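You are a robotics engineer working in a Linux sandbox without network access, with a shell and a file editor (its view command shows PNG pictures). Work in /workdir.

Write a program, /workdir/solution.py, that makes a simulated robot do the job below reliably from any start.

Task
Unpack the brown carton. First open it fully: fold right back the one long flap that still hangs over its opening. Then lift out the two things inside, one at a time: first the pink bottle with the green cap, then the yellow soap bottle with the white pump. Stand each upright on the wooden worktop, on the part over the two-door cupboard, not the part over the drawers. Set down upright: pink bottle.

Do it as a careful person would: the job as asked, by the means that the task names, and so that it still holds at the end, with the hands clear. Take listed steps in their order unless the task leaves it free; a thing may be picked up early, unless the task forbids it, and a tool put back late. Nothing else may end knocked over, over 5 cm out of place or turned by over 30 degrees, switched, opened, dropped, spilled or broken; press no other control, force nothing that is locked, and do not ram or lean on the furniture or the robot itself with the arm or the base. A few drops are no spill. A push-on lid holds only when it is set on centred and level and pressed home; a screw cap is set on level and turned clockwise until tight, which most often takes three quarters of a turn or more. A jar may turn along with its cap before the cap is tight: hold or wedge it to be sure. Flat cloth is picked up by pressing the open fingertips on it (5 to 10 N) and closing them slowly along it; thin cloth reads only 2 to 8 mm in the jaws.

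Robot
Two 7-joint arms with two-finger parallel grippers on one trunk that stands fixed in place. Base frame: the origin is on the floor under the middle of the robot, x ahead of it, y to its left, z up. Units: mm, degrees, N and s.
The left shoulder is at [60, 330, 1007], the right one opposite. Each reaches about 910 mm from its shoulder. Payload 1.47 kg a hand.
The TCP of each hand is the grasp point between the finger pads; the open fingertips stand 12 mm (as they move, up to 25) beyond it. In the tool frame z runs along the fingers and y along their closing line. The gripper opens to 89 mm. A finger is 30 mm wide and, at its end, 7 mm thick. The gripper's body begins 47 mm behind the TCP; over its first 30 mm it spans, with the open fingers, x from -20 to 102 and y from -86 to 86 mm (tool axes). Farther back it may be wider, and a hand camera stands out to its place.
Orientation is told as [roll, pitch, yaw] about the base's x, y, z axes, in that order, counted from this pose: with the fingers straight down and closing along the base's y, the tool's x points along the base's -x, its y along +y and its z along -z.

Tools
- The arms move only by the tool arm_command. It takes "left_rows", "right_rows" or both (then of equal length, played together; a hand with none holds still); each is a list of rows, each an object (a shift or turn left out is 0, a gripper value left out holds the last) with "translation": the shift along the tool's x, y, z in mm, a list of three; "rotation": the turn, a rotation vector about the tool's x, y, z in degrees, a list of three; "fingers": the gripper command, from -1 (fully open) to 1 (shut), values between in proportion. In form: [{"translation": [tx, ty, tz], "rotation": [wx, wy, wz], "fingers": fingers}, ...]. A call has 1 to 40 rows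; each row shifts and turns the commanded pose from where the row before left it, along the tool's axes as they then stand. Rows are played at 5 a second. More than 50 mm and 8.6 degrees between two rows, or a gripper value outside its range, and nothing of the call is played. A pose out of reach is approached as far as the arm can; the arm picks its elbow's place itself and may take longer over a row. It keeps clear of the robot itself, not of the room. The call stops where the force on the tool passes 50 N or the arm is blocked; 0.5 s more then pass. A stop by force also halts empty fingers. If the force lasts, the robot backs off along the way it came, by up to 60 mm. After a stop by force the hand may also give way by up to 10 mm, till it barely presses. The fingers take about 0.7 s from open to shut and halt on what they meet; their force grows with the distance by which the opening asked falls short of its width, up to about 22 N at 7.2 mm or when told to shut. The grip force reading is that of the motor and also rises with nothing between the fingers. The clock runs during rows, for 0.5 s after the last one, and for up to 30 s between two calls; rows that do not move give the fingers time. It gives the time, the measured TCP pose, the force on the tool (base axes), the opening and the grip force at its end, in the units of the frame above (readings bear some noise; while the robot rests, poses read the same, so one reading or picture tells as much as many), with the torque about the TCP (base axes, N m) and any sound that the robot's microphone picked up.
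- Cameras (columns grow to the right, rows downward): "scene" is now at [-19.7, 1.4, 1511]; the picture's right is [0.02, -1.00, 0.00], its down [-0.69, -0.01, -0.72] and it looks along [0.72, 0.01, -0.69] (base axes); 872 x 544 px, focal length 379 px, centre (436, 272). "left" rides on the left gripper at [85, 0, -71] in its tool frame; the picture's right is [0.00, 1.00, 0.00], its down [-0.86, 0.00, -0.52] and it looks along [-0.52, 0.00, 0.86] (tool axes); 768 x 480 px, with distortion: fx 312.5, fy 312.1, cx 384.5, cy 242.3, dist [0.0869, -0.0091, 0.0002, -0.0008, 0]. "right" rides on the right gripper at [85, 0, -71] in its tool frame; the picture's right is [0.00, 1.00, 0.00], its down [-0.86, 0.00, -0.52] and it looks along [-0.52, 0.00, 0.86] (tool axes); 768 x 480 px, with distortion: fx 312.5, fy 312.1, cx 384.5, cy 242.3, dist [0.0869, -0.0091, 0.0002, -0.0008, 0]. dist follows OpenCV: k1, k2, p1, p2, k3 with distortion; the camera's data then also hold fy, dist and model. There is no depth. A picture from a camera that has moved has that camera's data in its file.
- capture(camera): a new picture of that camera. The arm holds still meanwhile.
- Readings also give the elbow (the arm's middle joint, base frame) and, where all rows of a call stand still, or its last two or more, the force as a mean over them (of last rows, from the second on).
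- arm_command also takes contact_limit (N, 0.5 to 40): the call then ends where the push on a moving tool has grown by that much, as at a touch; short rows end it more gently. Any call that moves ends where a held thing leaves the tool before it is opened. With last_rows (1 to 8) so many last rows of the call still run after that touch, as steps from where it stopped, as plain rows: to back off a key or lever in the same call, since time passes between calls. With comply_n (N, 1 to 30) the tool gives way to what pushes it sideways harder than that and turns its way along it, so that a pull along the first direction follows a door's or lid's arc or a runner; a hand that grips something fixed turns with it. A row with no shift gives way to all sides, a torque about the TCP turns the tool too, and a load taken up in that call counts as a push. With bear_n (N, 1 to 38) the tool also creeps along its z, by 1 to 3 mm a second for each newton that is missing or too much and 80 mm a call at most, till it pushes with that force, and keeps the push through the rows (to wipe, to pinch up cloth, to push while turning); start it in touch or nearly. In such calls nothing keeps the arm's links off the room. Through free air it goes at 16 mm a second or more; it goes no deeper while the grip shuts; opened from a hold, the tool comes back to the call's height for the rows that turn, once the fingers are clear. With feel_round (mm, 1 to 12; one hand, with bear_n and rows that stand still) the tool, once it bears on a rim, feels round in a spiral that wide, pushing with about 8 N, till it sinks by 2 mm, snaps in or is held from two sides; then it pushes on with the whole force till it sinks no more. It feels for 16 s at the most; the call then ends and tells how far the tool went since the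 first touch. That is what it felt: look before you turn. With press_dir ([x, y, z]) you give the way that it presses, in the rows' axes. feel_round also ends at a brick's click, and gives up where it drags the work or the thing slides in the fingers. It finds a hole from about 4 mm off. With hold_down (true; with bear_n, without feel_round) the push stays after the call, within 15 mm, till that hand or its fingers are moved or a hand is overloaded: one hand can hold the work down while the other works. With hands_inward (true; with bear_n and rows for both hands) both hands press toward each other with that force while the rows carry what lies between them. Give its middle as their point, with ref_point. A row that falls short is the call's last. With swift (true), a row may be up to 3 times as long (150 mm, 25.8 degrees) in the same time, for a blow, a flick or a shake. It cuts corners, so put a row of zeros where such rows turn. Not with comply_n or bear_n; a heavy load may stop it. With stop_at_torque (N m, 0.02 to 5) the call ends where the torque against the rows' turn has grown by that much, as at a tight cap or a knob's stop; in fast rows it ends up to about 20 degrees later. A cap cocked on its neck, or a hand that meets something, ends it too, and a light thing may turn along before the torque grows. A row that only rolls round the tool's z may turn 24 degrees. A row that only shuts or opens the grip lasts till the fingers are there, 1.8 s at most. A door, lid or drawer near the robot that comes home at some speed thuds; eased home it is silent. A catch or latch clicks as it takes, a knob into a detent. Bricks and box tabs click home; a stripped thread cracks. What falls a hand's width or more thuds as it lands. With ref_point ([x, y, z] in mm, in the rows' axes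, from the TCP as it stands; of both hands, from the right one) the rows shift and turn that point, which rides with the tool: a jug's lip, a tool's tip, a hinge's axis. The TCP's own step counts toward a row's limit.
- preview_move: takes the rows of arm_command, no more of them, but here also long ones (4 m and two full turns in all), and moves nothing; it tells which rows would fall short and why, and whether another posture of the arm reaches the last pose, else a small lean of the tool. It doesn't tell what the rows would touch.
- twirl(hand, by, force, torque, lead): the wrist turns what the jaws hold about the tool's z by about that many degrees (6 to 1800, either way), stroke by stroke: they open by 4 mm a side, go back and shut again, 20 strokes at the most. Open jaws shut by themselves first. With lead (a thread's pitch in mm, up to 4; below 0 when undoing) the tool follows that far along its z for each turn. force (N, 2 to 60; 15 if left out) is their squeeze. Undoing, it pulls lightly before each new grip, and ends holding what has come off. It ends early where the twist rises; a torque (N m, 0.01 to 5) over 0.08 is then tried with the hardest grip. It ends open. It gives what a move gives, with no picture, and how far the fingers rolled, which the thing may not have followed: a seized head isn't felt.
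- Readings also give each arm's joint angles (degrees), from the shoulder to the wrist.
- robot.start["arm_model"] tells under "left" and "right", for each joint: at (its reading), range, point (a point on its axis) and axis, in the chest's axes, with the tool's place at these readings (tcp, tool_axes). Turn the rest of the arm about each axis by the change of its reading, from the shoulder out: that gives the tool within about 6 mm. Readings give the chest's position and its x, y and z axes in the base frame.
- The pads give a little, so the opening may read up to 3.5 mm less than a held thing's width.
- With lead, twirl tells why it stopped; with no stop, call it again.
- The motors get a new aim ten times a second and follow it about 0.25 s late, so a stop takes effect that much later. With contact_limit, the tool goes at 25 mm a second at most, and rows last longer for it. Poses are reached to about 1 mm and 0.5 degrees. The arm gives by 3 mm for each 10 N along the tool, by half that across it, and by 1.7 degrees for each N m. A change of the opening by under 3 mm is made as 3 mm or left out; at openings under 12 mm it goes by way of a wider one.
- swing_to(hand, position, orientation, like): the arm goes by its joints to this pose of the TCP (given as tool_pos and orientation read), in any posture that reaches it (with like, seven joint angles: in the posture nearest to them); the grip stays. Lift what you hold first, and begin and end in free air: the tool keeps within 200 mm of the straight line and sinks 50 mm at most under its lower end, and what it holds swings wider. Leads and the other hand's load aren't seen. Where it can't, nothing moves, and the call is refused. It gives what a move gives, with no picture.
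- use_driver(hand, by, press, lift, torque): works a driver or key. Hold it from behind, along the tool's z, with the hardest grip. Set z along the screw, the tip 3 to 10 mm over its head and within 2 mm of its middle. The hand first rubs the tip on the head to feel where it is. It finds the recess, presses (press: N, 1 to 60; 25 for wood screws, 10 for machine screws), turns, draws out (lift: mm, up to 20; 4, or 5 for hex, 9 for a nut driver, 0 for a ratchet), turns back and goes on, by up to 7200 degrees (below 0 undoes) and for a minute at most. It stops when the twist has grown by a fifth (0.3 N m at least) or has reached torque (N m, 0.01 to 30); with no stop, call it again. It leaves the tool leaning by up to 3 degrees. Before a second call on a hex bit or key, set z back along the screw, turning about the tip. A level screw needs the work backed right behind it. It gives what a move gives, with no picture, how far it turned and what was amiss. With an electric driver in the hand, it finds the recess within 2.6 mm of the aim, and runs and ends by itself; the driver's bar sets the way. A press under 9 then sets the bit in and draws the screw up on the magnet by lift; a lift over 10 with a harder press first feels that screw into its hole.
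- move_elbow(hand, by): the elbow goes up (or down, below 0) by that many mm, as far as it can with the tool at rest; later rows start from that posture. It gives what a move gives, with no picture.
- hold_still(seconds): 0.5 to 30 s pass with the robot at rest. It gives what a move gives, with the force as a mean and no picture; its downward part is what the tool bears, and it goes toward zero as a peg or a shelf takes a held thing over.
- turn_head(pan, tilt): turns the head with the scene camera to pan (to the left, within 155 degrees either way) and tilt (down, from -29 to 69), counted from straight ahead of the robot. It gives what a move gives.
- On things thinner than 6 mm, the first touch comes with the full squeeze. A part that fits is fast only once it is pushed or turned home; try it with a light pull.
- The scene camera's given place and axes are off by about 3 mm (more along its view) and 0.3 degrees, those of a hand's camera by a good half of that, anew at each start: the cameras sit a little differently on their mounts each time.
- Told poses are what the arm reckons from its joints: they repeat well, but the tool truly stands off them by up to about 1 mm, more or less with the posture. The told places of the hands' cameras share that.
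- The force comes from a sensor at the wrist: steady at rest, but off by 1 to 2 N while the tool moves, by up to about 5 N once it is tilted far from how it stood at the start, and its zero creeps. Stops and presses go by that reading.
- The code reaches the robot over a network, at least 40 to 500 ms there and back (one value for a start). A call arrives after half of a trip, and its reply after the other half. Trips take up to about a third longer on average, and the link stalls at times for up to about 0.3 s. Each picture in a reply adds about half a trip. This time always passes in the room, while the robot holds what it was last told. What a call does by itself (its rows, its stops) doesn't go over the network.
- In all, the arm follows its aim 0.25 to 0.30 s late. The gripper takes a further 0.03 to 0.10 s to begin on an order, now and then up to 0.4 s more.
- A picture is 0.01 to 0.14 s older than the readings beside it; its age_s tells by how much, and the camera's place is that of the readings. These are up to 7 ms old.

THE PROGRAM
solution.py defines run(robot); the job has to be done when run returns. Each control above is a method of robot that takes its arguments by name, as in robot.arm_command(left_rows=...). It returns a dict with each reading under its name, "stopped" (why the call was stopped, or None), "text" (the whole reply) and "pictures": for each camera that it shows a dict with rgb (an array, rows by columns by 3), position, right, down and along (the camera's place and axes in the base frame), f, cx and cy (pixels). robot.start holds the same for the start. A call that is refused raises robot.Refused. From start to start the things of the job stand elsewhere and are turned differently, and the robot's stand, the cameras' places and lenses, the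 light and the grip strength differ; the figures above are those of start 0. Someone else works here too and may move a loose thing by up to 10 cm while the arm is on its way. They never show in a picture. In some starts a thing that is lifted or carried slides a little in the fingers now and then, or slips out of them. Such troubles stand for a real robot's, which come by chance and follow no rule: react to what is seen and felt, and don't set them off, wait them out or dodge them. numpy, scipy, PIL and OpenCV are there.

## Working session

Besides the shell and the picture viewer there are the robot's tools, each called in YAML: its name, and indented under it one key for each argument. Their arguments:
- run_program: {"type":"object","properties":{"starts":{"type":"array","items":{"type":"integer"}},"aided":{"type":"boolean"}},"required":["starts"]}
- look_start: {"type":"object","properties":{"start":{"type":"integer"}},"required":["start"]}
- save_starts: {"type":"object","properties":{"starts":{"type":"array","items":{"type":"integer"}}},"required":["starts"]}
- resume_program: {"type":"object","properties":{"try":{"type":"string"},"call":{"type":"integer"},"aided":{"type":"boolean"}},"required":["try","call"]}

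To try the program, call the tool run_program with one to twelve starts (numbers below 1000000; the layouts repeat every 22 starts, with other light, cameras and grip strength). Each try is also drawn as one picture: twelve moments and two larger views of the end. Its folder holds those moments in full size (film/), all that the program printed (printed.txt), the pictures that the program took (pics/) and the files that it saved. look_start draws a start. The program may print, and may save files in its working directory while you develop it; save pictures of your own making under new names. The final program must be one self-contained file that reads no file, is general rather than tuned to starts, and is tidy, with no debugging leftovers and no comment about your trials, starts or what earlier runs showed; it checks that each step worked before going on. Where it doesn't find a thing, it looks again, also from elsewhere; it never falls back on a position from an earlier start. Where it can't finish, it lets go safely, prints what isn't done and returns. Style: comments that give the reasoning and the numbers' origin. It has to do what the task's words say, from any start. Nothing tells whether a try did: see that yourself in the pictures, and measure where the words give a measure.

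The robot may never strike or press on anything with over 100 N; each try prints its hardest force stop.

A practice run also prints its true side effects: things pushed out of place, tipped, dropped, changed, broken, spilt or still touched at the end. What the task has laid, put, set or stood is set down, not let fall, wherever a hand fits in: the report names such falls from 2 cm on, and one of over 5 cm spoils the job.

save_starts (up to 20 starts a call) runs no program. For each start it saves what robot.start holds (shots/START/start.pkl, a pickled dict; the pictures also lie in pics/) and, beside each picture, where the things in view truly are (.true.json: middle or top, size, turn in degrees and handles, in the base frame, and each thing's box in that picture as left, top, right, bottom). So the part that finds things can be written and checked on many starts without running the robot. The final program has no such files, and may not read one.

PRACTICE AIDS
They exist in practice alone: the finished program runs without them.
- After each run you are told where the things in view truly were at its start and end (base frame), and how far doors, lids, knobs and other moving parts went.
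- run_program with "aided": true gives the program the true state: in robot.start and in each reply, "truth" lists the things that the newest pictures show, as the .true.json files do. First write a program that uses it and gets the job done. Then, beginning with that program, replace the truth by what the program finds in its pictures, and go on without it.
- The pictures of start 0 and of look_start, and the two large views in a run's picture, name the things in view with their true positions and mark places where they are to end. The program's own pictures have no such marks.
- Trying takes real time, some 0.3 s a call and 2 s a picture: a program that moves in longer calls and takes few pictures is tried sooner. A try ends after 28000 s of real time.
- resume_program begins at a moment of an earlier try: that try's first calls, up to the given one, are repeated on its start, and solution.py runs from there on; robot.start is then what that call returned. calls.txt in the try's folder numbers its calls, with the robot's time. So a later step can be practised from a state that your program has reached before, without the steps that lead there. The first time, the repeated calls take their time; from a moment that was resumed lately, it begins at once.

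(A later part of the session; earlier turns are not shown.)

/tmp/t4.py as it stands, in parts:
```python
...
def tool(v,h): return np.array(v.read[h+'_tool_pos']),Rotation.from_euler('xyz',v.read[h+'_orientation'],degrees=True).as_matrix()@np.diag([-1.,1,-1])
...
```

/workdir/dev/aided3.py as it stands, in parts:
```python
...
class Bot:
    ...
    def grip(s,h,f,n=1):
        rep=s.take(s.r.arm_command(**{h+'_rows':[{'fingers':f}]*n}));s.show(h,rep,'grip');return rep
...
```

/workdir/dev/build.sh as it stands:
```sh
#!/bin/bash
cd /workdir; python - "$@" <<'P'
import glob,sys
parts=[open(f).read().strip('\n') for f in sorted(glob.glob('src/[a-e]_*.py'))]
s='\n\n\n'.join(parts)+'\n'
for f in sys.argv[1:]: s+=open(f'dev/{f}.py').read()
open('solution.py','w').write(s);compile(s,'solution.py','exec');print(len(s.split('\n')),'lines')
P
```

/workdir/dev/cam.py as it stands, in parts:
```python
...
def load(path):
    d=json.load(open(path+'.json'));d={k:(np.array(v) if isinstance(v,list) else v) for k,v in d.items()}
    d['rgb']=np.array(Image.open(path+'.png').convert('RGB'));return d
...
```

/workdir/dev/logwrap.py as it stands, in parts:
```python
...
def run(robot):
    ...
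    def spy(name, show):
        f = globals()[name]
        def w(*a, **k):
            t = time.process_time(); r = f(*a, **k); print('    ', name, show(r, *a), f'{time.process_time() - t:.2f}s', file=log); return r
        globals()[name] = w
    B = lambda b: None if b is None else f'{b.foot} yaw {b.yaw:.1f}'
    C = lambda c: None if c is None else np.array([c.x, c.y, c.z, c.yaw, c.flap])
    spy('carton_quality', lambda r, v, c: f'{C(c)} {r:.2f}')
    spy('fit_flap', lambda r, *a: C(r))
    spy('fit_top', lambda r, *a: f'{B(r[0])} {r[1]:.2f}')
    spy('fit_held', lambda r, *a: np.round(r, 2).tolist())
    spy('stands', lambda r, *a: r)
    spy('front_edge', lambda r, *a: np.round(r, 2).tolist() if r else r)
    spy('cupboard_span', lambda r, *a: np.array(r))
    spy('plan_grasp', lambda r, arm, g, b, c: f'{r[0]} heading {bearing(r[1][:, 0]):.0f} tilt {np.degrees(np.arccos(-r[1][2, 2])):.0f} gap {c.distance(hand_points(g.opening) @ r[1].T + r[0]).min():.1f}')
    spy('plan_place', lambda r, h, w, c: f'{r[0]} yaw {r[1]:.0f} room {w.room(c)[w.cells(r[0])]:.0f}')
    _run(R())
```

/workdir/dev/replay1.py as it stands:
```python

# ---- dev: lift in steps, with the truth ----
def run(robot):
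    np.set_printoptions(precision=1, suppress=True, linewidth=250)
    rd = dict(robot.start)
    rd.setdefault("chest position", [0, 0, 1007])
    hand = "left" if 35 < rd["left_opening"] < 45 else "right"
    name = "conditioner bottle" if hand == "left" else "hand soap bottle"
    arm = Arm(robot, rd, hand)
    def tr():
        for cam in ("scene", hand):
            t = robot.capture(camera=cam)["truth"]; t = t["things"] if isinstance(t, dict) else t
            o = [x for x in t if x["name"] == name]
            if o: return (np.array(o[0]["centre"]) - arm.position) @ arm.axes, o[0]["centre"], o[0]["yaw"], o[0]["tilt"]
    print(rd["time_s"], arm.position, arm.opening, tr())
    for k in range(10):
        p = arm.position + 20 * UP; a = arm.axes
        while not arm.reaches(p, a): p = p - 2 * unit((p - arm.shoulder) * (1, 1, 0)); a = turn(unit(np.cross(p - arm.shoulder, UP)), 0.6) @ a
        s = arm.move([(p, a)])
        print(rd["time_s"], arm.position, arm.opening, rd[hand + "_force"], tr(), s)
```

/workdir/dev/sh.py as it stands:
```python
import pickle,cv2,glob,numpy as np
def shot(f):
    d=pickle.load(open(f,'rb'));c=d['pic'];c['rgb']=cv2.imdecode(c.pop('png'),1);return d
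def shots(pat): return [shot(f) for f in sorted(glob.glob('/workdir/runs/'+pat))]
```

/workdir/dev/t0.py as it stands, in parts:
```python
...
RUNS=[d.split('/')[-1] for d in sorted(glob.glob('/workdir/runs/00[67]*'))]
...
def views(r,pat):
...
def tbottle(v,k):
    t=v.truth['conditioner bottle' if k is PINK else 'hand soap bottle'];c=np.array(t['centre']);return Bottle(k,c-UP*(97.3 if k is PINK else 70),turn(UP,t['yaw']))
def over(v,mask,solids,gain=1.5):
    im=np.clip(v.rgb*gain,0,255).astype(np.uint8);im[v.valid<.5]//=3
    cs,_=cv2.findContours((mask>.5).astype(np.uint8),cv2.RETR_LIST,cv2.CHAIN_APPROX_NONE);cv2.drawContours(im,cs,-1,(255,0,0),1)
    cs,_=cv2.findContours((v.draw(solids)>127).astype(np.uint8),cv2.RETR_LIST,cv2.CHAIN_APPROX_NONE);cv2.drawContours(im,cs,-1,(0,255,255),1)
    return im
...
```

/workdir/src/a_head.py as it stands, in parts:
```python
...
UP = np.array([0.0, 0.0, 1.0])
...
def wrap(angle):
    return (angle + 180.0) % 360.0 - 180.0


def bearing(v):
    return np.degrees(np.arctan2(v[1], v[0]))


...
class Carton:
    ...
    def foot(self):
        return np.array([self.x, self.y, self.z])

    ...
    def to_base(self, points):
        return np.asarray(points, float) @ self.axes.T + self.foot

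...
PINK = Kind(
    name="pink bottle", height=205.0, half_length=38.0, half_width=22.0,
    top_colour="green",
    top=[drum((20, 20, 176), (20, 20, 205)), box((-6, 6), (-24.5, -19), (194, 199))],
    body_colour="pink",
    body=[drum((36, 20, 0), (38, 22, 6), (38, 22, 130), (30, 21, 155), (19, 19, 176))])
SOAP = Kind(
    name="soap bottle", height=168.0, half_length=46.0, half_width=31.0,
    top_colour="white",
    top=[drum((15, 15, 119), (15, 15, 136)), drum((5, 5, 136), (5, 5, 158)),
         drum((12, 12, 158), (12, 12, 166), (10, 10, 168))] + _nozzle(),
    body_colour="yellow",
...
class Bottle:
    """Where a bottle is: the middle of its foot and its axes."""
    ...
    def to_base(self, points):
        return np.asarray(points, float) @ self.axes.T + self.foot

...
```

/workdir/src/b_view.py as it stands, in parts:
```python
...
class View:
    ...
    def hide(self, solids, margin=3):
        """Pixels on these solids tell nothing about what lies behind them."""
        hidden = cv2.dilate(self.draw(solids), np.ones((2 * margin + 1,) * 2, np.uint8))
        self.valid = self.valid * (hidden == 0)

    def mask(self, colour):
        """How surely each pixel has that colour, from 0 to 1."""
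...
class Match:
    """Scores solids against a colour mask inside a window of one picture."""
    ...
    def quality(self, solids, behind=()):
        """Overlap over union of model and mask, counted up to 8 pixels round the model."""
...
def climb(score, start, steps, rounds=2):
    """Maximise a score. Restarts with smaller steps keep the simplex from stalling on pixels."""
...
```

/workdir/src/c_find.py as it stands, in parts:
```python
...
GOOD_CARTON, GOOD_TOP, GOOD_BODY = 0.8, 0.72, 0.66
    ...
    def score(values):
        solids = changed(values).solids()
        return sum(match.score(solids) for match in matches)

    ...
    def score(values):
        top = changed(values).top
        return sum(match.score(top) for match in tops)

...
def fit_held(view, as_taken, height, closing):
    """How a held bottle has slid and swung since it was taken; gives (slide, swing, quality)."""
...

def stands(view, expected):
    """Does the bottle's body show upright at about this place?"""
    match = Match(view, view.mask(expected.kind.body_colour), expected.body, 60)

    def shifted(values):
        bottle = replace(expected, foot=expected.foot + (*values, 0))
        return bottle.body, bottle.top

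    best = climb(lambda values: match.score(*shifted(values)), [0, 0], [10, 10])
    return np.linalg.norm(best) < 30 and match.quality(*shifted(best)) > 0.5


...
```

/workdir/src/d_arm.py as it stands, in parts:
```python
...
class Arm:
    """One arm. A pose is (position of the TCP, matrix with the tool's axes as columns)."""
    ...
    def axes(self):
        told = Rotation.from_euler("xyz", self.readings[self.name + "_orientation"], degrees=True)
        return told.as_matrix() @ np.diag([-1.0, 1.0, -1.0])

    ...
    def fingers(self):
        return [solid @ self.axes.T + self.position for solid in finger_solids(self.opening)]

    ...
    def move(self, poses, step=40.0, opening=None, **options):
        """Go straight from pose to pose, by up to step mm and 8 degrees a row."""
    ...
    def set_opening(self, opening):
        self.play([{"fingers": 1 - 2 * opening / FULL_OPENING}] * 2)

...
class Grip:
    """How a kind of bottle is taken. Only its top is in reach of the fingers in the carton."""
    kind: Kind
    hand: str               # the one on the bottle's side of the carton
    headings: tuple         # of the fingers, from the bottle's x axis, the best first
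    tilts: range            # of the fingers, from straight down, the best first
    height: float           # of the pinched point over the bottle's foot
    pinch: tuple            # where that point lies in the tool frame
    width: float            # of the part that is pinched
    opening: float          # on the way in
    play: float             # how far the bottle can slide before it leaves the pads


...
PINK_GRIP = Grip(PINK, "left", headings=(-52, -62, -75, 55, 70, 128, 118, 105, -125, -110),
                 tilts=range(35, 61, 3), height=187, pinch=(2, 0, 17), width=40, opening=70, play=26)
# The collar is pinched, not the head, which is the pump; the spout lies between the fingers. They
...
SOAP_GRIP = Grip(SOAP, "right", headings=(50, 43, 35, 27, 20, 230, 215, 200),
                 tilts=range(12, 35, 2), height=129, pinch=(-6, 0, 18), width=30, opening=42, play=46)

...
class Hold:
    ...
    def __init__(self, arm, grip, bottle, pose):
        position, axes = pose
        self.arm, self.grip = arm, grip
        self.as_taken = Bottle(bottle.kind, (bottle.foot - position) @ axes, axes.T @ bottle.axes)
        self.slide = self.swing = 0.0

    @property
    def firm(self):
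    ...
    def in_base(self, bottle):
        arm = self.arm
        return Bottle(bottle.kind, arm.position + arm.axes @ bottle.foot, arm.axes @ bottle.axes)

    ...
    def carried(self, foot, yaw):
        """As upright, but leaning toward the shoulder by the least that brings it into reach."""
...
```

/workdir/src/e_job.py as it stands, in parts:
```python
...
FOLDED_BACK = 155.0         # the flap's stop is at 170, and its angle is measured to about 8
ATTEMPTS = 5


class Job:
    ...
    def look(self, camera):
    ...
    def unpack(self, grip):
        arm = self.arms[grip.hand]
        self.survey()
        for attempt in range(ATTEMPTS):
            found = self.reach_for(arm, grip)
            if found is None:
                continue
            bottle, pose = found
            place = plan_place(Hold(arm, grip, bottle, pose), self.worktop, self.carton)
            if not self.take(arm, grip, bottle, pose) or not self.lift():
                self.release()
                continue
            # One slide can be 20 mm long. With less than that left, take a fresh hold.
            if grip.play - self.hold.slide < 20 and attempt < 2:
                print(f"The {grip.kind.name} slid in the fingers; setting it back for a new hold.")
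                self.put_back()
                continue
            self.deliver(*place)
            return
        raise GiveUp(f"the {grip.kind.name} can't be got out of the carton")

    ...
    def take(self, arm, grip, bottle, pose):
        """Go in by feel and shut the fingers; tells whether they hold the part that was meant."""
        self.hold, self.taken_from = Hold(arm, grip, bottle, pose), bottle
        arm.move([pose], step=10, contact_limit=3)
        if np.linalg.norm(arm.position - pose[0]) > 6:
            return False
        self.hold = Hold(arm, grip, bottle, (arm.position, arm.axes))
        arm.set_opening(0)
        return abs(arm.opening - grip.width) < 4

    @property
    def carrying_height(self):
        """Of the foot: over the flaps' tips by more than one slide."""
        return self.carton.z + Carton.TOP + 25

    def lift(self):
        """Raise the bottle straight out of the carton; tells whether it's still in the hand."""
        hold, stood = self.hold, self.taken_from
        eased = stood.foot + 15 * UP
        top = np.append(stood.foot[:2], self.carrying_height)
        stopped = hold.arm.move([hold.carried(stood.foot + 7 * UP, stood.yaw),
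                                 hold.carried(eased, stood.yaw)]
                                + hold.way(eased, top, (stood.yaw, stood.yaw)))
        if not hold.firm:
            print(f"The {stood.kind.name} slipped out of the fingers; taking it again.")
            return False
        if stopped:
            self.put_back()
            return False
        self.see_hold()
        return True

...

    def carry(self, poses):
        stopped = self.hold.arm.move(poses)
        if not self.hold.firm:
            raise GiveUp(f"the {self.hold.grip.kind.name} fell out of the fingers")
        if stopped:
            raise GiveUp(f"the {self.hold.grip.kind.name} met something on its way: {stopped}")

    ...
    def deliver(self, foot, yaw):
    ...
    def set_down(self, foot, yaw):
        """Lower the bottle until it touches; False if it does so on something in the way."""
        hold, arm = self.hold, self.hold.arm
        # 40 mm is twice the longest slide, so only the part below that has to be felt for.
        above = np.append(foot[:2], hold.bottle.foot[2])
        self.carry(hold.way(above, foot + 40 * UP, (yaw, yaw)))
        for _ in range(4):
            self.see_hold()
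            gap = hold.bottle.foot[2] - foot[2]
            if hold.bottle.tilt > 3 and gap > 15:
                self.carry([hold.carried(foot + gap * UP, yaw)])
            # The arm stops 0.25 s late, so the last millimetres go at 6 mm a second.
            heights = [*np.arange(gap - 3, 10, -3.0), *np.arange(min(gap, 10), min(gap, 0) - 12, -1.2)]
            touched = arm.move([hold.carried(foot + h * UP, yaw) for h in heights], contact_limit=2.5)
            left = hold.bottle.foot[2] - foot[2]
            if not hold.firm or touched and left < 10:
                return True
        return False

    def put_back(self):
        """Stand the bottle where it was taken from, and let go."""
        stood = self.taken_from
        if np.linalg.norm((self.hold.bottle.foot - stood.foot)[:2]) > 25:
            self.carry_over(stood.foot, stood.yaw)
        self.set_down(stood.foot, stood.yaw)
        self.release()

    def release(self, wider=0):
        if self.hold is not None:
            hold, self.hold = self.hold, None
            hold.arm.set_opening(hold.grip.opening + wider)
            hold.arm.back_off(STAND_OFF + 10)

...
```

resume_program:
  try: "009_start105"
  call: 27
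  aided: true

```text
start 105: the program ran to its end; ended at 59 s after 21 calls; force stops 0; side effects: conditioner is still touched; conditioner lid is still touched; picture: runs/012_start105/film.png
truly, at the start (base frame, mm): right outer carton flap middle [743.0, -100.0, 1076.0], turned to 35.0 degrees (shut 0.0, open 170.0); conditioner bottle middle [697.0, -50.0, 972.0], turned 0.0 degrees; hand soap bottle middle [697.0, -150.0, 945.0], turned 0.0 degrees; left outer carton flap middle [583.0, -100.0, 1060.0], turned to 170.0 degrees (shut 0.0, open 170.0); rear inner carton flap middle [697.0, 51.0, 1056.0], turned to 170.0 degrees (shut 0.0, open 170.0); conditioner bottle flip lid middle [697.0, -50.0, 1075.0], turned to -0.0 degrees (shut 0.0, open 150.0); front inner carton flap middle [697.0, -251.0, 1056.0], turned to 170.0 degrees (shut 0.0, open 170.0); soap pump middle [691.0, -154.0, 1033.0], slid to -0.0 (shut 0.0, open 13.0)
truly, at the end (base frame, mm): right outer carton flap middle [811.0, -100.0, 1060.0], turned to 170.0 degrees (shut 0.0, open 170.0); conditioner bottle middle [686.0, -43.0, 1175.0], turned 0.0 degrees; hand soap bottle middle [697.0, -150.0, 945.0], turned 0.0 degrees; conditioner bottle flip lid middle [674.0, -35.0, 1277.0], turned to 0.0 degrees (shut 0.0, open 150.0); rear inner carton flap middle [697.0, 51.0, 1056.0], turned to 170.0 degrees (shut 0.0, open 170.0); left outer carton flap middle [583.0, -100.0, 1060.0], turned to 170.0 degrees (shut 0.0, open 170.0); soap pump middle [691.0, -154.0, 1033.0], slid to -0.0 (shut 0.0, open 13.0); front inner carton flap middle [697.0, -251.0, 1056.0], turned to 170.0 degrees (shut 0.0, open 170.0); printed carton middle [697.0, -100.0, 961.0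], turned 0.0 degrees; spray bottle trigger middle [905.0, -305.0, 1095.0], turned to -0.0 degrees (shut 0.0, open 20.0)
truly, parts that move: right outer carton flap turns from 0 (shut) to 170 (open) degrees: 35 at the start, 35 to 170 on the way, 170 at the end; left outer carton flap turns from 0 (shut) to 170 (open) degrees: 170 at the start, 170 to 170 on the way, 170 at the end; rear inner carton flap turns from 0 (shut) to 170 (open) degrees: 170 at the start, 170 to 170 on the way, 170 at the end; conditioner bottle flip lid turns from 0 (shut) to 150 (open) degrees: -0 at the start, -0 to 0.1 on the way, 0 at the end; front inner carton flap turns from 0 (shut) to 170 (open) degrees: 170 at the start, 170 to 170 on the way, 170 at the end; soap pump slides from 0 (shut) to 13 (open) mm: -0 at the start, -0 to -0 on the way, -0 at the end; spray bottle trigger turns from 0 (shut) to 20 (open) degrees: -0 at the start, -0 to -0 on the way, -0 at the end
47.3 [ 692.4  -42.3 1070.8] 40.5 (array([-49. ,   1.1,  86.2]), [697.0, -50.0, 972.0], 0.0, 0)
48.4 [ 693.   -41.6 1090.6] 40.5 [-0.5, -1.5, -2.5] (array([-48.8,   0.6,  86.1]), [698.0, -49.0, 992.0], 0.0, 0) None
49.6 [ 692.6  -41.8 1110.3] 40.5 [-0.6, -1.4, -2.1] (array([-48.7,   0.1,  85.9]), [698.0, -49.0, 1012.0], 0.0, 0) None
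50.5 [ 693.3  -41.9 1129.6] 40.5 [-0.2, -1.6, -2.7] (array([-48.4,   0.5,  85.2]), [698.0, -49.0, 1032.0], 0.0, 0) None
51.6 [ 692.6  -41.8 1151. ] 40.5 [-0.6, -1.8, -1.8] (array([-49. ,   0.9,  85.3]), [697.0, -49.0, 1053.0], 0.0, 0) None
52.8 [ 693.1  -41.4 1170.6] 40.5 [-0.1, -1.8, -2.4] (array([-48.1,   0.8,  85.4]), [698.0, -49.0, 1073.0], 0.0, 0) None
53.9 [ 689.8  -39.7 1191.1] 40.5 [-0.6, -1.4, -2.1] (array([-48.5,   0.9,  84.7]), [696.0, -48.0, 1094.0], 0.0, 1) None
55.0 [ 685.1  -36.  1211.1] 40.5 [-1.0, -1.4, -1.8] (array([-48.9,   0.8,  85. ]), [694.0, -46.0, 1114.0], 0.0, 3) None
56.1 [ 680.5  -33.5 1229. ] 40.5 [0.0, -1.8, -2.6] (array([-47.3,   1.2,  82.7]), [691.0, -45.0, 1135.0], 0.0, 5) None
57.2 [ 674.4  -30.3 1250.1] 40.5 [-0.5, -2.0, -2.2] (array([-48.3,   1. ,  85.3]), [688.0, -44.0, 1154.0], 0.0, 6) None
58.4 [ 669.1  -27.9 1270.1] 40.5 [-1.1, -2.2, -1.9] (array([-48.3,   0.5,  85. ]), [686.0, -43.0, 1175.0], 0.0, 8) None
```

```bash
cd /workdir && sed -i 's/p = arm.position + 20 \* UP/p = arm.position - 20 * UP/' dev/replay1.py && dev/build.sh replay1; cat runs/010_start103/printed.txt | head -0; grep -n -i -E 'slide|slid|rel' dev/aided3.py | head -20
```

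```text
1236 lines
```

resume_program:
  try: "009_start105"
  call: 31
  aided: true

```text
start 105: the program ran to its end; ended at 64 s after 21 calls; force stops 0; side effects: conditioner is still touched; conditioner lid is still touched; picture: runs/013_start105/film.png
truly, at the start (base frame, mm): right outer carton flap middle [743.0, -100.0, 1076.0], turned to 35.0 degrees (shut 0.0, open 170.0); conditioner bottle middle [697.0, -50.0, 972.0], turned 0.0 degrees; hand soap bottle middle [697.0, -150.0, 945.0], turned 0.0 degrees; left outer carton flap middle [583.0, -100.0, 1060.0], turned to 170.0 degrees (shut 0.0, open 170.0); rear inner carton flap middle [697.0, 51.0, 1056.0], turned to 170.0 degrees (shut 0.0, open 170.0); conditioner bottle flip lid middle [697.0, -50.0, 1075.0], turned to -0.0 degrees (shut 0.0, open 150.0); front inner carton flap middle [697.0, -251.0, 1056.0], turned to 170.0 degrees (shut 0.0, open 170.0); soap pump middle [691.0, -154.0, 1033.0], slid to -0.0 (shut 0.0, open 13.0)
truly, at the end (base frame, mm): right outer carton flap middle [811.0, -100.0, 1060.0], turned to 170.0 degrees (shut 0.0, open 170.0); conditioner bottle middle [585.0, 307.0, 986.0], turned 32.0 degrees; hand soap bottle middle [697.0, -150.0, 945.0], turned 0.0 degrees; conditioner bottle flip lid middle [583.0, 307.0, 1089.0], turned to 0.0 degrees (shut 0.0, open 150.0); rubber stamp middle [670.0, 340.0, 909.0], turned -90.0 degrees; stock card middle [630.0, 180.0, 870.0], turned -88.0 degrees; rear inner carton flap middle [697.0, 51.0, 1056.0], turned to 170.0 degrees (shut 0.0, open 170.0); ink pad middle [794.0, 320.0, 877.0], turned -90.0 degrees; print key middle [733.0, 551.0, 934.0], slid to -0.0 (shut 0.0, open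 2.0); ink pad lid middle [866.0, 320.0, 873.0], turned to 180.0 degrees (shut 0.0, open 180.0); label printer lid middle [819.0, 600.0, 956.0], turned to -0.0 degrees (shut 0.0, open 105.0); printer power switch middle [734.0, 651.0, 934.0], turned to -10.0 degrees (shut -10.0, open 10.0); label printer middle [805.0, 600.0, 903.0], turned -90.0 degrees; left outer carton flap middle [583.0, -100.0, 1060.0], turned to 170.0 degrees (shut 0.0, open 170.0); front inner carton flap middle [697.0, -251.0, 1056.0], turned to 170.0 degrees (shut 0.0, open 170.0)
truly, parts that move: right outer carton flap turns from 0 (shut) to 170 (open) degrees: 35 at the start, 35 to 170 on the way, 170 at the end; left outer carton flap turns from 0 (shut) to 170 (open) degrees: 170 at the start, 170 to 170 on the way, 170 at the end; rear inner carton flap turns from 0 (shut) to 170 (open) degrees: 170 at the start, 170 to 170 on the way, 170 at the end; conditioner bottle flip lid turns from 0 (shut) to 150 (open) degrees: -0 at the start, -0 to 0.2 on the way, 0 at the end; front inner carton flap turns from 0 (shut) to 170 (open) degrees: 170 at the start, 170 to 170 on the way, 170 at the end; soap pump slides from 0 (shut) to 13 (open) mm: -0 at the start, -0 to -0 on the way, -0 at the end; spray bottle trigger turns from 0 (shut) to 20 (open) degrees: -0 at the start, -0 to -0 on the way, -0 at the end; print key slides from 0 (shut) to 2 (open) mm: -0 at the start, -0 to -0 on the way, -0 at the end
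54.2 [ 578.8  309.4 1289.1] 40.5 (array([-52.6,   0.3,  87.8]), [585.0, 306.0, 1187.0], 28.0, 0)
55.3 [ 578.2  309.2 1269.3] 40.5 [-0.6, -1.3, -2.9] (array([-52.5,  -0.2,  88.1]), [585.0, 306.0, 1167.0], 28.0, 0) None
56.2 [ 578.3  309.2 1249.6] 40.5 [-0.6, -1.1, -2.7] (array([-52.8,  -0.1,  88.3]), [585.0, 306.0, 1147.0], 28.0, 0) None
57.2 [ 578.9  308.9 1229.7] 40.5 [-0.6, -1.3, -2.7] (array([-53.4,  -0.1,  88. ]), [585.0, 306.0, 1127.0], 28.0, 0) None
58.2 [ 578.8  309.5 1208.6] 40.5 [-0.5, -1.3, -2.8] (array([-51.6,  -0.2,  87.9]), [586.0, 306.0, 1107.0], 28.0, 0) None
59.2 [ 578.6  309.4 1188.8] 40.5 [-0.6, -1.2, -2.6] (array([-52.3,   0.2,  87.6]), [585.0, 306.0, 1087.0], 28.0, 0) None
60.2 [ 578.1  310.4 1169.5] 40.5 [-0.7, -1.2, -2.7] (array([-52.5,  -0. ,  88.4]), [585.0, 307.0, 1067.0], 28.0, 0) None
61.3 [ 578.9  309.7 1149.1] 40.5 [-0.5, -1.7, -2.9] (array([-51.8,   0.1,  88.3]), [586.0, 306.0, 1047.0], 28.0, 0) None
62.4 [ 578.7  310.6 1129.5] 40.5 [-0.9, -1.3, -3.0] (array([-53.4,   0.6,  88.9]), [585.0, 307.0, 1026.0], 32.0, 1) None
63.4 [ 579.4  309.7 1108.4] 40.5 [-0.7, -1.2, -2.9] (array([-53.5,  -0. ,  87.5]), [585.0, 307.0, 1006.0], 32.0, 1) None
64.3 [ 579.5  309.7 1089.6] 40.5 [-0.6, -1.1, -3.1] (array([-54.4,   0.2,  88.4]), [585.0, 307.0, 986.0], 32.0, 1) None
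```

```bash
cd /workdir && cat > dev/replay2.py <<'P'

# ---- dev: carry down and up at one speed, with the truth ----
STEP = 25
def run(robot):
    np.set_printoptions(precision=1, suppress=True, linewidth=250)
    rd = dict(robot.start)
    rd.setdefault("chest position", [0, 0, 1007])
    hand = "left" if 35 < rd["left_opening"] < 45 else "right"
    name = "conditioner bottle" if hand == "left" else "hand soap bottle"
    arm = Arm(robot, rd, hand)
    def tr():
        for cam in ("scene", hand):
            t = robot.capture(camera=cam)["truth"]; t = t["things"] if isinstance(t, dict) else t
            o = [x for x in t if x["name"] == name]
            if o: return (np.array(o[0]["centre"]) - arm.position), o[0]["yaw"], o[0]["tilt"]
    print(rd["time_s"], arm.position, arm.opening, tr())
    p0, a = arm.position, arm.axes
    for k in range(8):
        s = arm.move([(p0 - (180 * UP if k % 2 == 0 else 0), a)], step=STEP)
        print(rd["time_s"], arm.position, arm.opening, rd[hand + "_force"], tr(), s and s[:60])
        if s: break
P
dev/build.sh replay2
```

```text
1237 lines
```

resume_program:
  try: "009_start105"
  call: 31
  aided: true

```text
start 105: the program ran to its end; ended at 74 s after 17 calls; force stops 0; side effects: conditioner lid is still touched; picture: runs/014_start105/film.png
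truly, at the start (base frame, mm): right outer carton flap middle [743.0, -100.0, 1076.0], turned to 35.0 degrees (shut 0.0, open 170.0); conditioner bottle middle [697.0, -50.0, 972.0], turned 0.0 degrees; hand soap bottle middle [697.0, -150.0, 945.0], turned 0.0 degrees; left outer carton flap middle [583.0, -100.0, 1060.0], turned to 170.0 degrees (shut 0.0, open 170.0); rear inner carton flap middle [697.0, 51.0, 1056.0], turned to 170.0 degrees (shut 0.0, open 170.0); conditioner bottle flip lid middle [697.0, -50.0, 1075.0], turned to -0.0 degrees (shut 0.0, open 150.0); front inner carton flap middle [697.0, -251.0, 1056.0], turned to 170.0 degrees (shut 0.0, open 170.0); soap pump middle [691.0, -154.0, 1033.0], slid to -0.0 (shut 0.0, open 13.0)
truly, at the end (base frame, mm): right outer carton flap middle [811.0, -100.0, 1060.0], turned to 170.0 degrees (shut 0.0, open 170.0); conditioner bottle middle [589.0, 303.0, 1163.0], turned 28.0 degrees; hand soap bottle middle [697.0, -150.0, 945.0], turned 0.0 degrees; conditioner bottle flip lid middle [588.0, 303.0, 1266.0], turned to 0.1 degrees (shut 0.0, open 150.0); rear inner carton flap middle [697.0, 51.0, 1056.0], turned to 170.0 degrees (shut 0.0, open 170.0); rubber stamp middle [670.0, 340.0, 909.0], turned -90.0 degrees; left outer carton flap middle [583.0, -100.0, 1060.0], turned to 170.0 degrees (shut 0.0, open 170.0); stock card middle [630.0, 180.0, 870.0], turned -88.0 degrees; front inner carton flap middle [697.0, -251.0, 1056.0], turned to 170.0 degrees (shut 0.0, open 170.0)
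truly, parts that move: right outer carton flap turns from 0 (shut) to 170 (open) degrees: 35 at the start, 35 to 170 on the way, 170 at the end; left outer carton flap turns from 0 (shut) to 170 (open) degrees: 170 at the start, 170 to 170 on the way, 170 at the end; rear inner carton flap turns from 0 (shut) to 170 (open) degrees: 170 at the start, 170 to 170 on the way, 170 at the end; conditioner bottle flip lid turns from 0 (shut) to 150 (open) degrees: -0 at the start, -0 to 0.1 on the way, 0.1 at the end; front inner carton flap turns from 0 (shut) to 170 (open) degrees: 170 at the start, 170 to 170 on the way, 170 at the end; soap pump slides from 0 (shut) to 13 (open) mm: -0 at the start, -0 to -0 on the way, -0 at the end; spray bottle trigger turns from 0 (shut) to 20 (open) degrees: -0 at the start, -0 to -0 on the way, -0 at the end; print key slides from 0 (shut) to 2 (open) mm: -0 at the start, -0 to -0 on the way, -0 at the end
54.2 [ 578.5  308.8 1288.9] 40.8 (array([   8.5,   -4.8, -125.9]), 28.0, 1)
56.6 [ 579.   309.7 1108.6] 40.8 [-0.6, -1.3, -2.9] (array([   9. ,   -4.7, -125.6]), 28.0, 1) None
59.0 [ 578.5  308.4 1288.2] 40.8 [-0.2, -1.5, -3.3] (array([   8.5,   -5.4, -125.2]), 28.0, 1) None
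61.4 [ 578.7  309.  1109.3] 40.8 [-0.5, -2.0, -2.5] (array([   8.3,   -5. , -126.3]), 28.0, 1) None
63.9 [ 578.4  308.3 1288.3] 40.8 [-0.5, -1.3, -3.2] (array([   9.6,   -5.3, -125.3]), 28.0, 1) None
66.3 [ 579.3  308.5 1109.3] 40.8 [-0.6, -1.5, -2.9] (array([   8.7,   -4.5, -125.3]), 28.0, 0) None
68.6 [ 578.2  308.7 1289.5] 40.8 [-0.4, -1.4, -3.1] (array([   8.8,   -5.7, -125.5]), 28.0, 0) None
71.0 [ 577.9  309.4 1109.3] 40.8 [-0.3, -1.2, -2.7] (array([   9.1,   -5.4, -125.3]), 28.0, 0) None
73.4 [ 579.9  308.  1287.6] 40.8 [-0.3, -1.0, -3.1] (array([   9.1,   -5. , -125.6]), 28.0, 0) None
```

```bash
cd /workdir && cat > /tmp/sl.py <<'P'
import sys,glob,pickle,numpy as np,os,re
sys.path.insert(0,'dev')
np.set_printoptions(precision=0,suppress=True,linewidth=220)
f=sorted(glob.glob('runs/007_start1/*.pkl'))
print([os.path.basename(x) for x in f]); d=pickle.load(open(f[-3],'rb')); print({k:(type(v).__name__) for k,v in d.items()})
P
python /tmp/sl.py; sed -n 1,200p dev/aided3.py | grep -n -E 'held|snap|shot|def ' | head -40
```

```text
['00_first_scene.pkl', '01_over_right.pkl', '02_preflap_right.pkl', '03_opened_right.pkl', '04_opened_scene.pkl', '05_look_left.pkl', '06_pre_left.pkl', '07_at_left.pkl', '08_grip_left.pkl', '09_lifted_left.pkl', '10_lifted_scene.pkl', '11_overspot_left.pkl', '12_low_scene.pkl', '13_low_left.pkl', '14_placed_left.pkl', '15_placed_scene.pkl', '16_look_right.pkl', '17_pre_right.pkl', '18_at_right.pkl', '19_grip_right.pkl', '20_lifted_right.pkl', '21_lifted_scene.pkl', '22_overspot_right.pkl', '23_low_scene.pkl', '24_low_right.pkl', '25_placed_right.pkl', '26_placed_scene.pkl']
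{'pic': 'dict', 'truth': 'dict', 'now': 'list', 'read': 'dict'}
5:def frame(heading,tilt,spin=0):
11:    def __init__(s,robot):
13:    def take(s,rep):
17:    def pose(s,h):
19:    def rows(s,h,way,step=40,turn=8,fingers=None):
31:    def go(s,h,way,step=40,turn=8,fingers=None,tag='',**kw):
37:    def show(s,h,rep,tag='',aim=None):
39:    def grip(s,h,f,n=1):
41:    def roll(s,h,a):
44:    def cap(s,c):
48:def shot(b,c,tag):
59:def carton(b):
64:def stretch(h,p,R):
67:def carried(h,foot,R,ft):
74:def run(robot):
81:    shot(b,'scene','first')
85:    shot(b,'right','over')
88:    def P(a,r=52):
94:    shot(b,'right','preflap')
99:    shot(b,'right','opened')
101:    shot(b,'scene','opened')
110:            shot(b,h,'look')
118:                shot(b,h,'pre')
122:            shot(b,h,'at')
124:            shot(b,h,'grip')
129:            print('SLIPPED');b.go(h,[(b.pose(h)[0]-50*R[:,2],R)],fingers=-1);shot(b,h,'slipped')
130:        shot(b,h,'lifted');shot(b,'scene','lifted')
134:        shot(b,h,'overspot')
136:        shot(b,'scene','low');shot(b,h,'low')
140:        shot(b,h,'placed')
142:        shot(b,'scene','placed')
```

```bash
cd /workdir && cat > /tmp/sl.py <<'P'
import sys,glob,pickle,numpy as np,os,re
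from scipy.spatial.transform import Rotation
np.set_printoptions(precision=0,suppress=True,linewidth=220)
for run in sorted(glob.glob('runs/00[67]_*')):
    out=[]
    for f in sorted(glob.glob(run+'/*.pkl')):
        m=re.search(r'\d+_(\w+)_(\w+)\.pkl',f);tag,cam=m.groups()
        if tag not in('grip','lifted','overspot','low') or cam=='scene':continue
        d=pickle.load(open(f,'rb'));r=d['read']
        name='conditioner bottle' if cam=='left' else 'hand soap bottle'
        t=d['truth'].get(name)
        if t is None: out.append(f'{tag}:?');continue
        R=Rotation.from_euler('xyz',r[cam+'_orientation'],degrees=True).as_matrix()@np.diag([-1,1,-1.])
        rel=(np.array(t['centre'])-r[cam+'_tool_pos'])@R
        if tag=='grip': base=rel;t0=r['time_s'];out.append('| '+cam[0])
        else: out.append(f"{np.linalg.norm(rel-base):.0f}({r[cam+'_opening']:.0f})@{r['time_s']-t0:.0f}")
    print(os.path.basename(run),' '.join(out))
P
python /tmp/sl.py
```

```text
006_start11 | l 1(40)@4 2(40)@7 2(40)@10 | r 1(31)@4 0(31)@8 1(31)@10
006_start18 | l 1(40)@5 2(40)@9 1(40)@12 | r 1(30)@5 1(30)@9 0(30)@12
006_start21 | l 0(40)@5 1(40)@10 1(40)@13 | r 1(31)@5 1(31)@9 1(31)@12
006_start9 | l 95(0)@3 368(0)@8 302(0)@11 | r 1(31)@5 1(31)@9 1(31)@12
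007_start1 | l 1(41)@4 0(41)@7 2(40)@10 | r 1(31)@4 1(31)@7 1(31)@10
007_start10 | l 17(41)@4 17(41)@8 19(41)@11 | r 1(31)@4 0(31)@8 1(31)@11
007_start12 | l 1(40)@4 0(40)@8 1(40)@11 | r 0(31)@4 1(31)@8 1(31)@11
007_start2 | l 3(40)@5 3(40)@10 2(40)@13 | r | r 2(30)@5 2(30)@9 3(30)@13
007_start3 | l 1(40)@4 1(40)@8 1(40)@10 | r 1(31)@4 1(31)@8 1(31)@10
007_start4 | l 1(40)@5 1(40)@9 1(40)@12 | r 16(24)@5 17(24)@9 17(24)@12
007_start5 | l 2(40)@4 1(40)@7 1(40)@10 | r 1(31)@5 1(31)@8 1(31)@11
007_start6 | l 1(40)@4 1(40)@8 1(40)@10 | r 0(30)@4 5(30)@8 5(30)@11
007_start7 | l 17(41)@4 17(41)@8 17(41)@11 | r | r 1(30)@4 3(30)@8 3(30)@11
007_start8 | l 2(41)@4 1(41)@8 1(41)@11 | r 2(30)@4 1(30)@8 0(30)@11
```

```bash
cd /workdir && cat dev/t0.py | head -60
```

```text
import sys;sys.path.insert(0,'/workdir/dev')
from sh import *;from mont import mont
import cam as CM
for f in sorted(glob.glob('/workdir/src/[a-c]_*.py')): exec(open(f).read())
np.set_printoptions(precision=1,suppress=True,linewidth=200)
RUNS=[d.split('/')[-1] for d in sorted(glob.glob('/workdir/runs/00[67]*'))]
_c={}
def cast(r,cam):
    if (r,cam) not in _c:
        _c[r,cam]=View(shots(r+'/00_*')[0]['pic'] if cam=='scene' else CM.load(f'/workdir/runs/{r}/pics/000_{cam}')).cast
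    return _c[r,cam]
def views(r,pat):
    out=[]
    for f in sorted(glob.glob(f'/workdir/runs/{r}/{pat}.pkl')):
        s=shot(f);cam=f[:-4].split('_')[-1];v=View(s['pic'],cast(r,cam));v.rgb=s['pic']['rgb'];v.name=f.split('/')[-1][:-4];v.truth=s['truth'];v.read=s['read'];v.cam=cam
        if cam!='scene':
            c=s['pic'];v.rgb=cv2.undistort(v.rgb,np.array([[c['f'],0,c['cx']],[0,c['fy'],c['cy']],[0,0,1]]),c['dist'])
            v.p=np.array(s['read'][cam+'_tool_pos']);v.R=Rotation.from_euler('xyz',s['read'][cam+'_orientation'],degrees=True).as_matrix()@np.diag([-1.,1,-1])
            v.hide([x@v.R.T+v.p for x in finger_solids(s['read'][cam+'_opening'])])
        out.append(v)
    return out
def tcarton(v):
    t=v.truth['right outer carton flap'];a=t['axis'];u=np.array([a[1],-a[0],0]);c=np.array(t['pivot'])-76.5*u
    return Carton(c[0],c[1],870,bearing(u),t['now'])
def tbottle(v,k):
    t=v.truth['conditioner bottle' if k is PINK else 'hand soap bottle'];c=np.array(t['centre']);return Bottle(k,c-UP*(97.3 if k is PINK else 70),turn(UP,t['yaw']))
def over(v,mask,solids,gain=1.5):
    im=np.clip(v.rgb*gain,0,255).astype(np.uint8);im[v.valid<.5]//=3
    cs,_=cv2.findContours((mask>.5).astype(np.uint8),cv2.RETR_LIST,cv2.CHAIN_APPROX_NONE);cv2.drawContours(im,cs,-1,(255,0,0),1)
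    cs,_=cv2.findContours((v.draw(solids)>127).astype(np.uint8),cv2.RETR_LIST,cv2.CHAIN_APPROX_NONE);cv2.drawContours(im,cs,-1,(0,255,255),1)
    return im
def tworktop(v):
    c=np.array(v.truth['stock card']['centre'][:2])+[168,-180];return np.array([798+50*round((c[0]-798)/50),50*round(c[1]/50)])
```

```bash
cd /workdir && cat > /tmp/t9.py <<'P'
exec(open('/workdir/dev/t0.py').read())
ims=[]
for r in RUNS:
    out=[]
    for cam,k,H in(('left',PINK,187),('right',SOAP,129)):
        vs=views(r,f'*_{cam}');base=None
        for v in vs:
            tag=v.name.split('_')[1]
            if tag=='grip':
                b=tbottle(v,k);b.foot[2]=875;base=Bottle(k,(b.foot-v.p)@v.R,v.R.T@b.axes)
                rel0=(np.array(v.truth['conditioner bottle' if k is PINK else 'hand soap bottle']['centre'])-v.p)@v.R
            if tag in('grip','lifted','low') and v.read[cam+'_opening']>10:
                t=v.truth.get('conditioner bottle' if k is PINK else 'hand soap bottle')
                true=-((np.array(t['centre'])-v.p)@v.R-rel0)@base.axes[:,2] if t else np.nan
                at=Bottle(k,v.p+v.R@base.foot,v.R@base.axes)
                m=Match(v,v.mask(k.top_colour),at.top,40)
                def B(x): return Bottle(k,at.to_base([x[1],x[2],-x[0]]),at.axes)
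                sc=lambda x:m.score(B(x).top)
                s0=max(range(-4,40,2),key=lambda s:sc([s,0,0]))
                x=climb(sc,[s0,0,0],[3,1.5,1.5])
                out.append(f'{tag[:2]} {true:.0f}:{s0}/{x[0]:.0f} q{m.quality(B(x).top):.2f}')
                if r in('007_start10','007_start4') and tag!='low': ims.append(over(v,v.mask(k.top_colour),B(x).top)[60:400,180:590])
        out.append('|')
    print(r[4:],' '.join(out))
from PIL import Image
Image.fromarray(np.vstack([np.hstack(ims[:4]),np.hstack(ims[4:8])])).save('/workdir/viz/t9.png')
P
python /tmp/t9.py
```

```text
start11 gr 0:0/3 q0.99 li -0:0/4 q0.99 lo -1:0/4 q0.99 | gr 0:0/-0 q0.93 li -1:-2/-9 q0.81 lo 1:-2/-27 q0.86 |
start18 gr 0:14/6 q0.98 li -0:16/9 q0.99 lo 1:20/9 q0.99 | gr 0:2/-1 q0.94 li 1:-4/-26 q0.88 lo 0:-4/-25 q0.95 |
start21 gr 0:-2/1 q0.98 li -0:-2/4 q0.99 lo -0:0/4 q0.99 | gr 0:0/-3 q0.97 li 0:2/-1 q0.86 lo -0:-4/-30 q0.90 |
start9 gr 0:-4/0 q0.98 | gr 0:0/-2 q0.95 li 1:2/-1 q0.82 lo -0:-4/-28 q0.84 |
start1 gr 0:4/2 q0.99 li 0:6/4 q0.99 lo 2:6/5 q0.99 | gr 0:-2/-3 q0.96 li -1:-4/-21 q0.94 lo 1:-4/-20 q0.94 |
start10 gr 0:4/2 q0.98 li 17:20/21 q0.96 lo 19:20/24 q0.97 | gr 0:-2/-3 q0.95 li 1:-4/-16 q0.85 lo 1:-4/-23 q0.91 |
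start12 gr 0:4/4 q0.98 li -1:6/6 q0.99 lo -1:8/6 q0.99 | gr 0:0/-1 q0.96 li 0:-4/-24 q0.85 lo 1:-4/-30 q0.78 |
start2 gr 0:2/3 q0.99 li 2:8/7 q0.99 lo 1:10/6 q0.99 | gr 0:-2/-0 q0.95 gr 0:-2/0 q0.94 li 0:-4/-24 q0.88 lo 1:-4/-23 q0.91 |
start3 gr 0:2/1 q0.99 li -0:4/3 q0.99 lo -1:4/3 q0.99 | gr 0:-4/-4 q0.93 li 0:-4/-17 q0.87 lo -0:-4/-18 q0.96 |
start4 gr 0:2/3 q0.98 li -0:6/5 q0.99 lo 0:6/6 q0.99 | gr 0:-2/-2 q0.92 li 16:-4/-24 q0.87 lo 17:-4/-24 q0.92 |
start5 gr 0:6/3 q0.99 li -1:6/2 q0.99 lo -0:8/4 q0.99 | gr 0:0/-2 q0.97 li 1:-4/-22 q0.96 lo -0:-4/-22 q0.94 |
start6 gr 0:10/3 q0.98 li -1:12/4 q0.99 lo -1:12/5 q0.99 | gr 0:-2/-2 q0.96 li -0:-4/-19 q0.93 lo 5:-4/-23 q0.94 |
start7 gr 0:0/-1 q0.98 li 17:20/18 q0.98 lo 17:20/19 q0.99 | gr 0:2/1 q0.92 gr 0:2/1 q0.92 li -1:-4/-23 q0.85 lo 1:-4/-22 q0.90 |
start8 gr 0:6/7 q0.99 li -2:4/6 q0.99 lo 0:6/9 q0.99 | gr 0:2/1 q0.96 li -2:0/-2 q0.92 lo 0:-4/-29 q0.88 |
```

View /workdir/viz/t9.png

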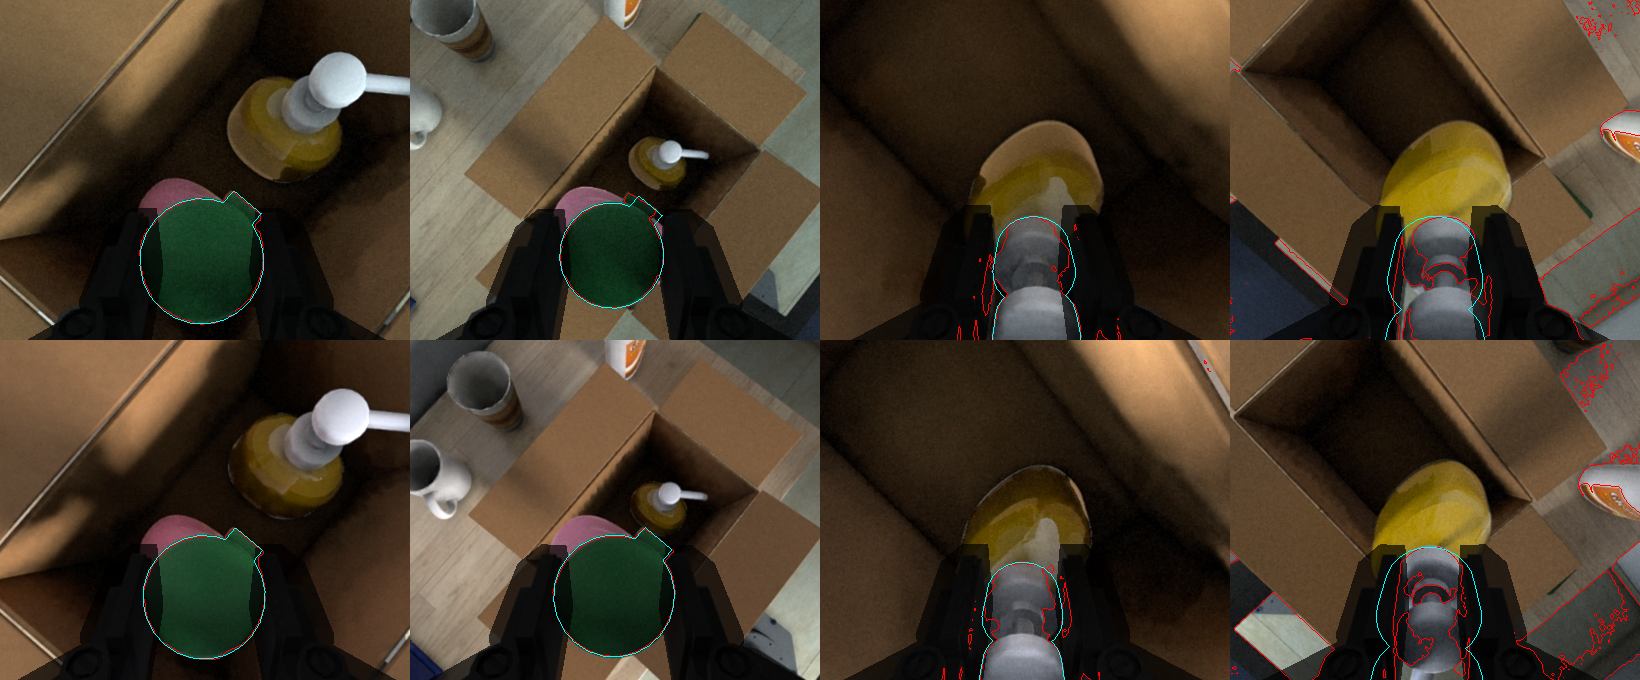

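```bash
cd /workdir && python - <<'P'
import re
def sub(f,a,b):
    s=open(f).read();assert s.count(a)==1,(f,a,s.count(a));open(f,'w').write(s.replace(a,b))
sub('src/c_find.py','''def stands(view, expected):''','''def fit_sunk(view, expected):
    """How far a top lies under its expected place, by its size in the holding hand's picture."""
    match = Match(view, view.mask(expected.kind.top_colour), expected.top, 40)

    def score(shift):
        return match.score(replace(expected, foot=expected.to_base(shift)).top)

    return -climb(score, [0, 0, -10], [1.5, 1.5, 8], 3)[2]


def stands(view, expected):''')
sub('src/d_arm.py','''        self.slide = self.swing = 0.0
''','''        self.slide = self.swing = 0.0
        self.sunk_at_first = 0.0        # the hand camera's error, as measured before the lift
''')
sub('src/e_job.py','''            if not self.take(arm, grip, bottle, pose) or not self.lift():
                self.release()
                continue
            # One slide can be 20 mm long. With less than that left, take a fresh hold.
            if grip.play - self.hold.slide < 20 and attempt < 2:
                print(f"The {grip.kind.name} slid in the fingers; setting it back for a new hold.")
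                self.put_back()
                continue
            self.deliver(*place)
            return
''','''            if self.take(arm, grip, bottle, pose) and self.lift(last_try=attempt == ATTEMPTS - 1):
                self.deliver(*place)
                return
            self.release()
''')
sub('src/e_job.py','''        arm.set_opening(0)
        return abs(arm.opening - grip.width) < 4
''','''        arm.set_opening(0)
        if abs(arm.opening - grip.width) > 3:
            return False
        self.hold.sunk_at_first = self.sunk()
        return True

    def sunk(self):
        """How far the held bottle has slid down, as the hand itself can tell."""
        hold = self.hold
        if hold.grip.kind is PINK:
            view = self.look(hold.arm.name)
            return fit_sunk(view, hold.in_base(hold.as_taken)) - hold.sunk_at_first
        # The white pump doesn't stand out from the room, but its head is 6 mm thinner than the
        # collar: the jaws close by that much once the collar has left them, some 20 mm down.
        return 22.0 if hold.arm.opening < hold.grip.width - 3 else 0.0
''')
s=open('src/e_job.py').read()
a=s.index('    def lift(self):');b=s.index('    def carry(self, poses):')
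s=s[:a]+'''    def lift(self, last_try):
        """Raise the bottle straight out of the carton; tells whether it's out and well held.

        The hold is checked every 50 mm. A bottle that has slid hangs from the pads' ends, where
        the next jolt would lose it, so it is stood back while the carton is still round it.
        """
        hold, stood = self.hold, self.taken_from
        yaws, eased = (stood.yaw, stood.yaw), stood.foot + 15 * UP
        way = hold.way(eased, np.append(stood.foot[:2], self.carrying_height), yaws)
        legs = [[hold.carried(stood.foot + 7 * UP, stood.yaw), hold.carried(eased, stood.yaw)]
                + way[:1]] + [way[i:i + 2] for i in range(1, len(way), 2)]
        for leg in legs:
            stopped = hold.arm.move(leg)
            if not hold.firm:
                print(f"The {stood.kind.name} slipped out of the fingers; taking it again.")
                return False
            hold.slide = self.sunk()
            if stopped or hold.slide > SAFE_SLIDE and not last_try:
                print(f"The {stood.kind.name} isn't held well; standing it back for a new hold.")
                self.put_back()
                return False
        return True

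    def see_hold(self):
        """Measure how the bottle hangs in the fingers; gives the head's picture."""
        hold, view = self.hold, self.look("scene")
        view.hide(hold.arm.fingers(), margin=1)
        as_taken = hold.in_base(hold.as_taken)
        slide, swing, quality = fit_held(view, as_taken, hold.grip.height, hold.arm.axes[:, 1])
        # From its wide side the label breaks up the outline, and a swing looks like a slide.
        edge_on = abs(wrap(2 * (as_taken.yaw - bearing(as_taken.foot - view.origin)))) < 2 * 25
        if not edge_on or quality < GOOD_BODY:
            slide, swing = self.sunk(), hold.swing
        # Less than 7 mm and 4.5 degrees is within the error of these measures.
        hold.slide = slide if slide > 7 else 0.0
        hold.swing = swing if abs(swing) > 4.5 else 0.0
        return view

'''+s[b:]
s=s.replace('''ATTEMPTS = 5
''','''SAFE_SLIDE = 10.0           # a third of the cap's length, and thrice the error of its measure
ATTEMPTS = 5
''')
s=s.replace('''        self.carry(hold.way(above, foot + 40 * UP, (yaw, yaw)))
''','''        if above[2] > foot[2] + 40:
            self.carry(hold.way(above, foot + 40 * UP, (yaw, yaw)))
''')
open('src/e_job.py','w').write(s)
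sub('src/d_arm.py','''    play: float             # how far the bottle can slide before it leaves the pads
''','')
sub('src/d_arm.py',', opening=70, play=26)',', opening=70)')
sub('src/d_arm.py',', opening=42, play=46)',', opening=42)')
sub('dev/logwrap.py',"    spy('stands'","    spy('fit_sunk', lambda r, *a: round(r, 1))\n    spy('stands'")
P
dev/build.sh logwrap; cat > dev/brief.sh <<'P'
#!/bin/bash
# brief.sh RUNPREFIX : one compact line per try
for d in /workdir/runs/$1_*; do echo "== $(basename $d) $(grep -v '^$' $d/printed.txt | grep -v '^Done' | cut -c1-60 | tr '\n' '|')"; grep -E 'fit_held|fit_sunk|stands False|set_down<.* t |left the tool|^lift<.* r ' $d/log.txt | sed -E 's/ +fit_held / H/; s/ +fit_sunk /s/; s/ [0-9.]+s$//; s/^([a-z_]+)<[a-z_]+ . [0-9]+ t [0-9.]+ \[[^,]*,[^,]*, ([0-9]+)[.0-9]*\].*op ([0-9.]+) .*left the tool.*/LOST:\1 z\2/; s/^set_down<[a-z_]+ . [0-9]+ t [0-9.]+ \[[^,]*,[^,]*, ([0-9.]+)\].*op ([0-9.]+) q [^]]*\] *(stopped)?.*/DOWN z\1 op\2 \3/; s/^lift<.* op ([0-9]+).*/o\1/; /^carry/d' | tr '\n' ' '; echo; done
P
```

```text
1284 lines
```

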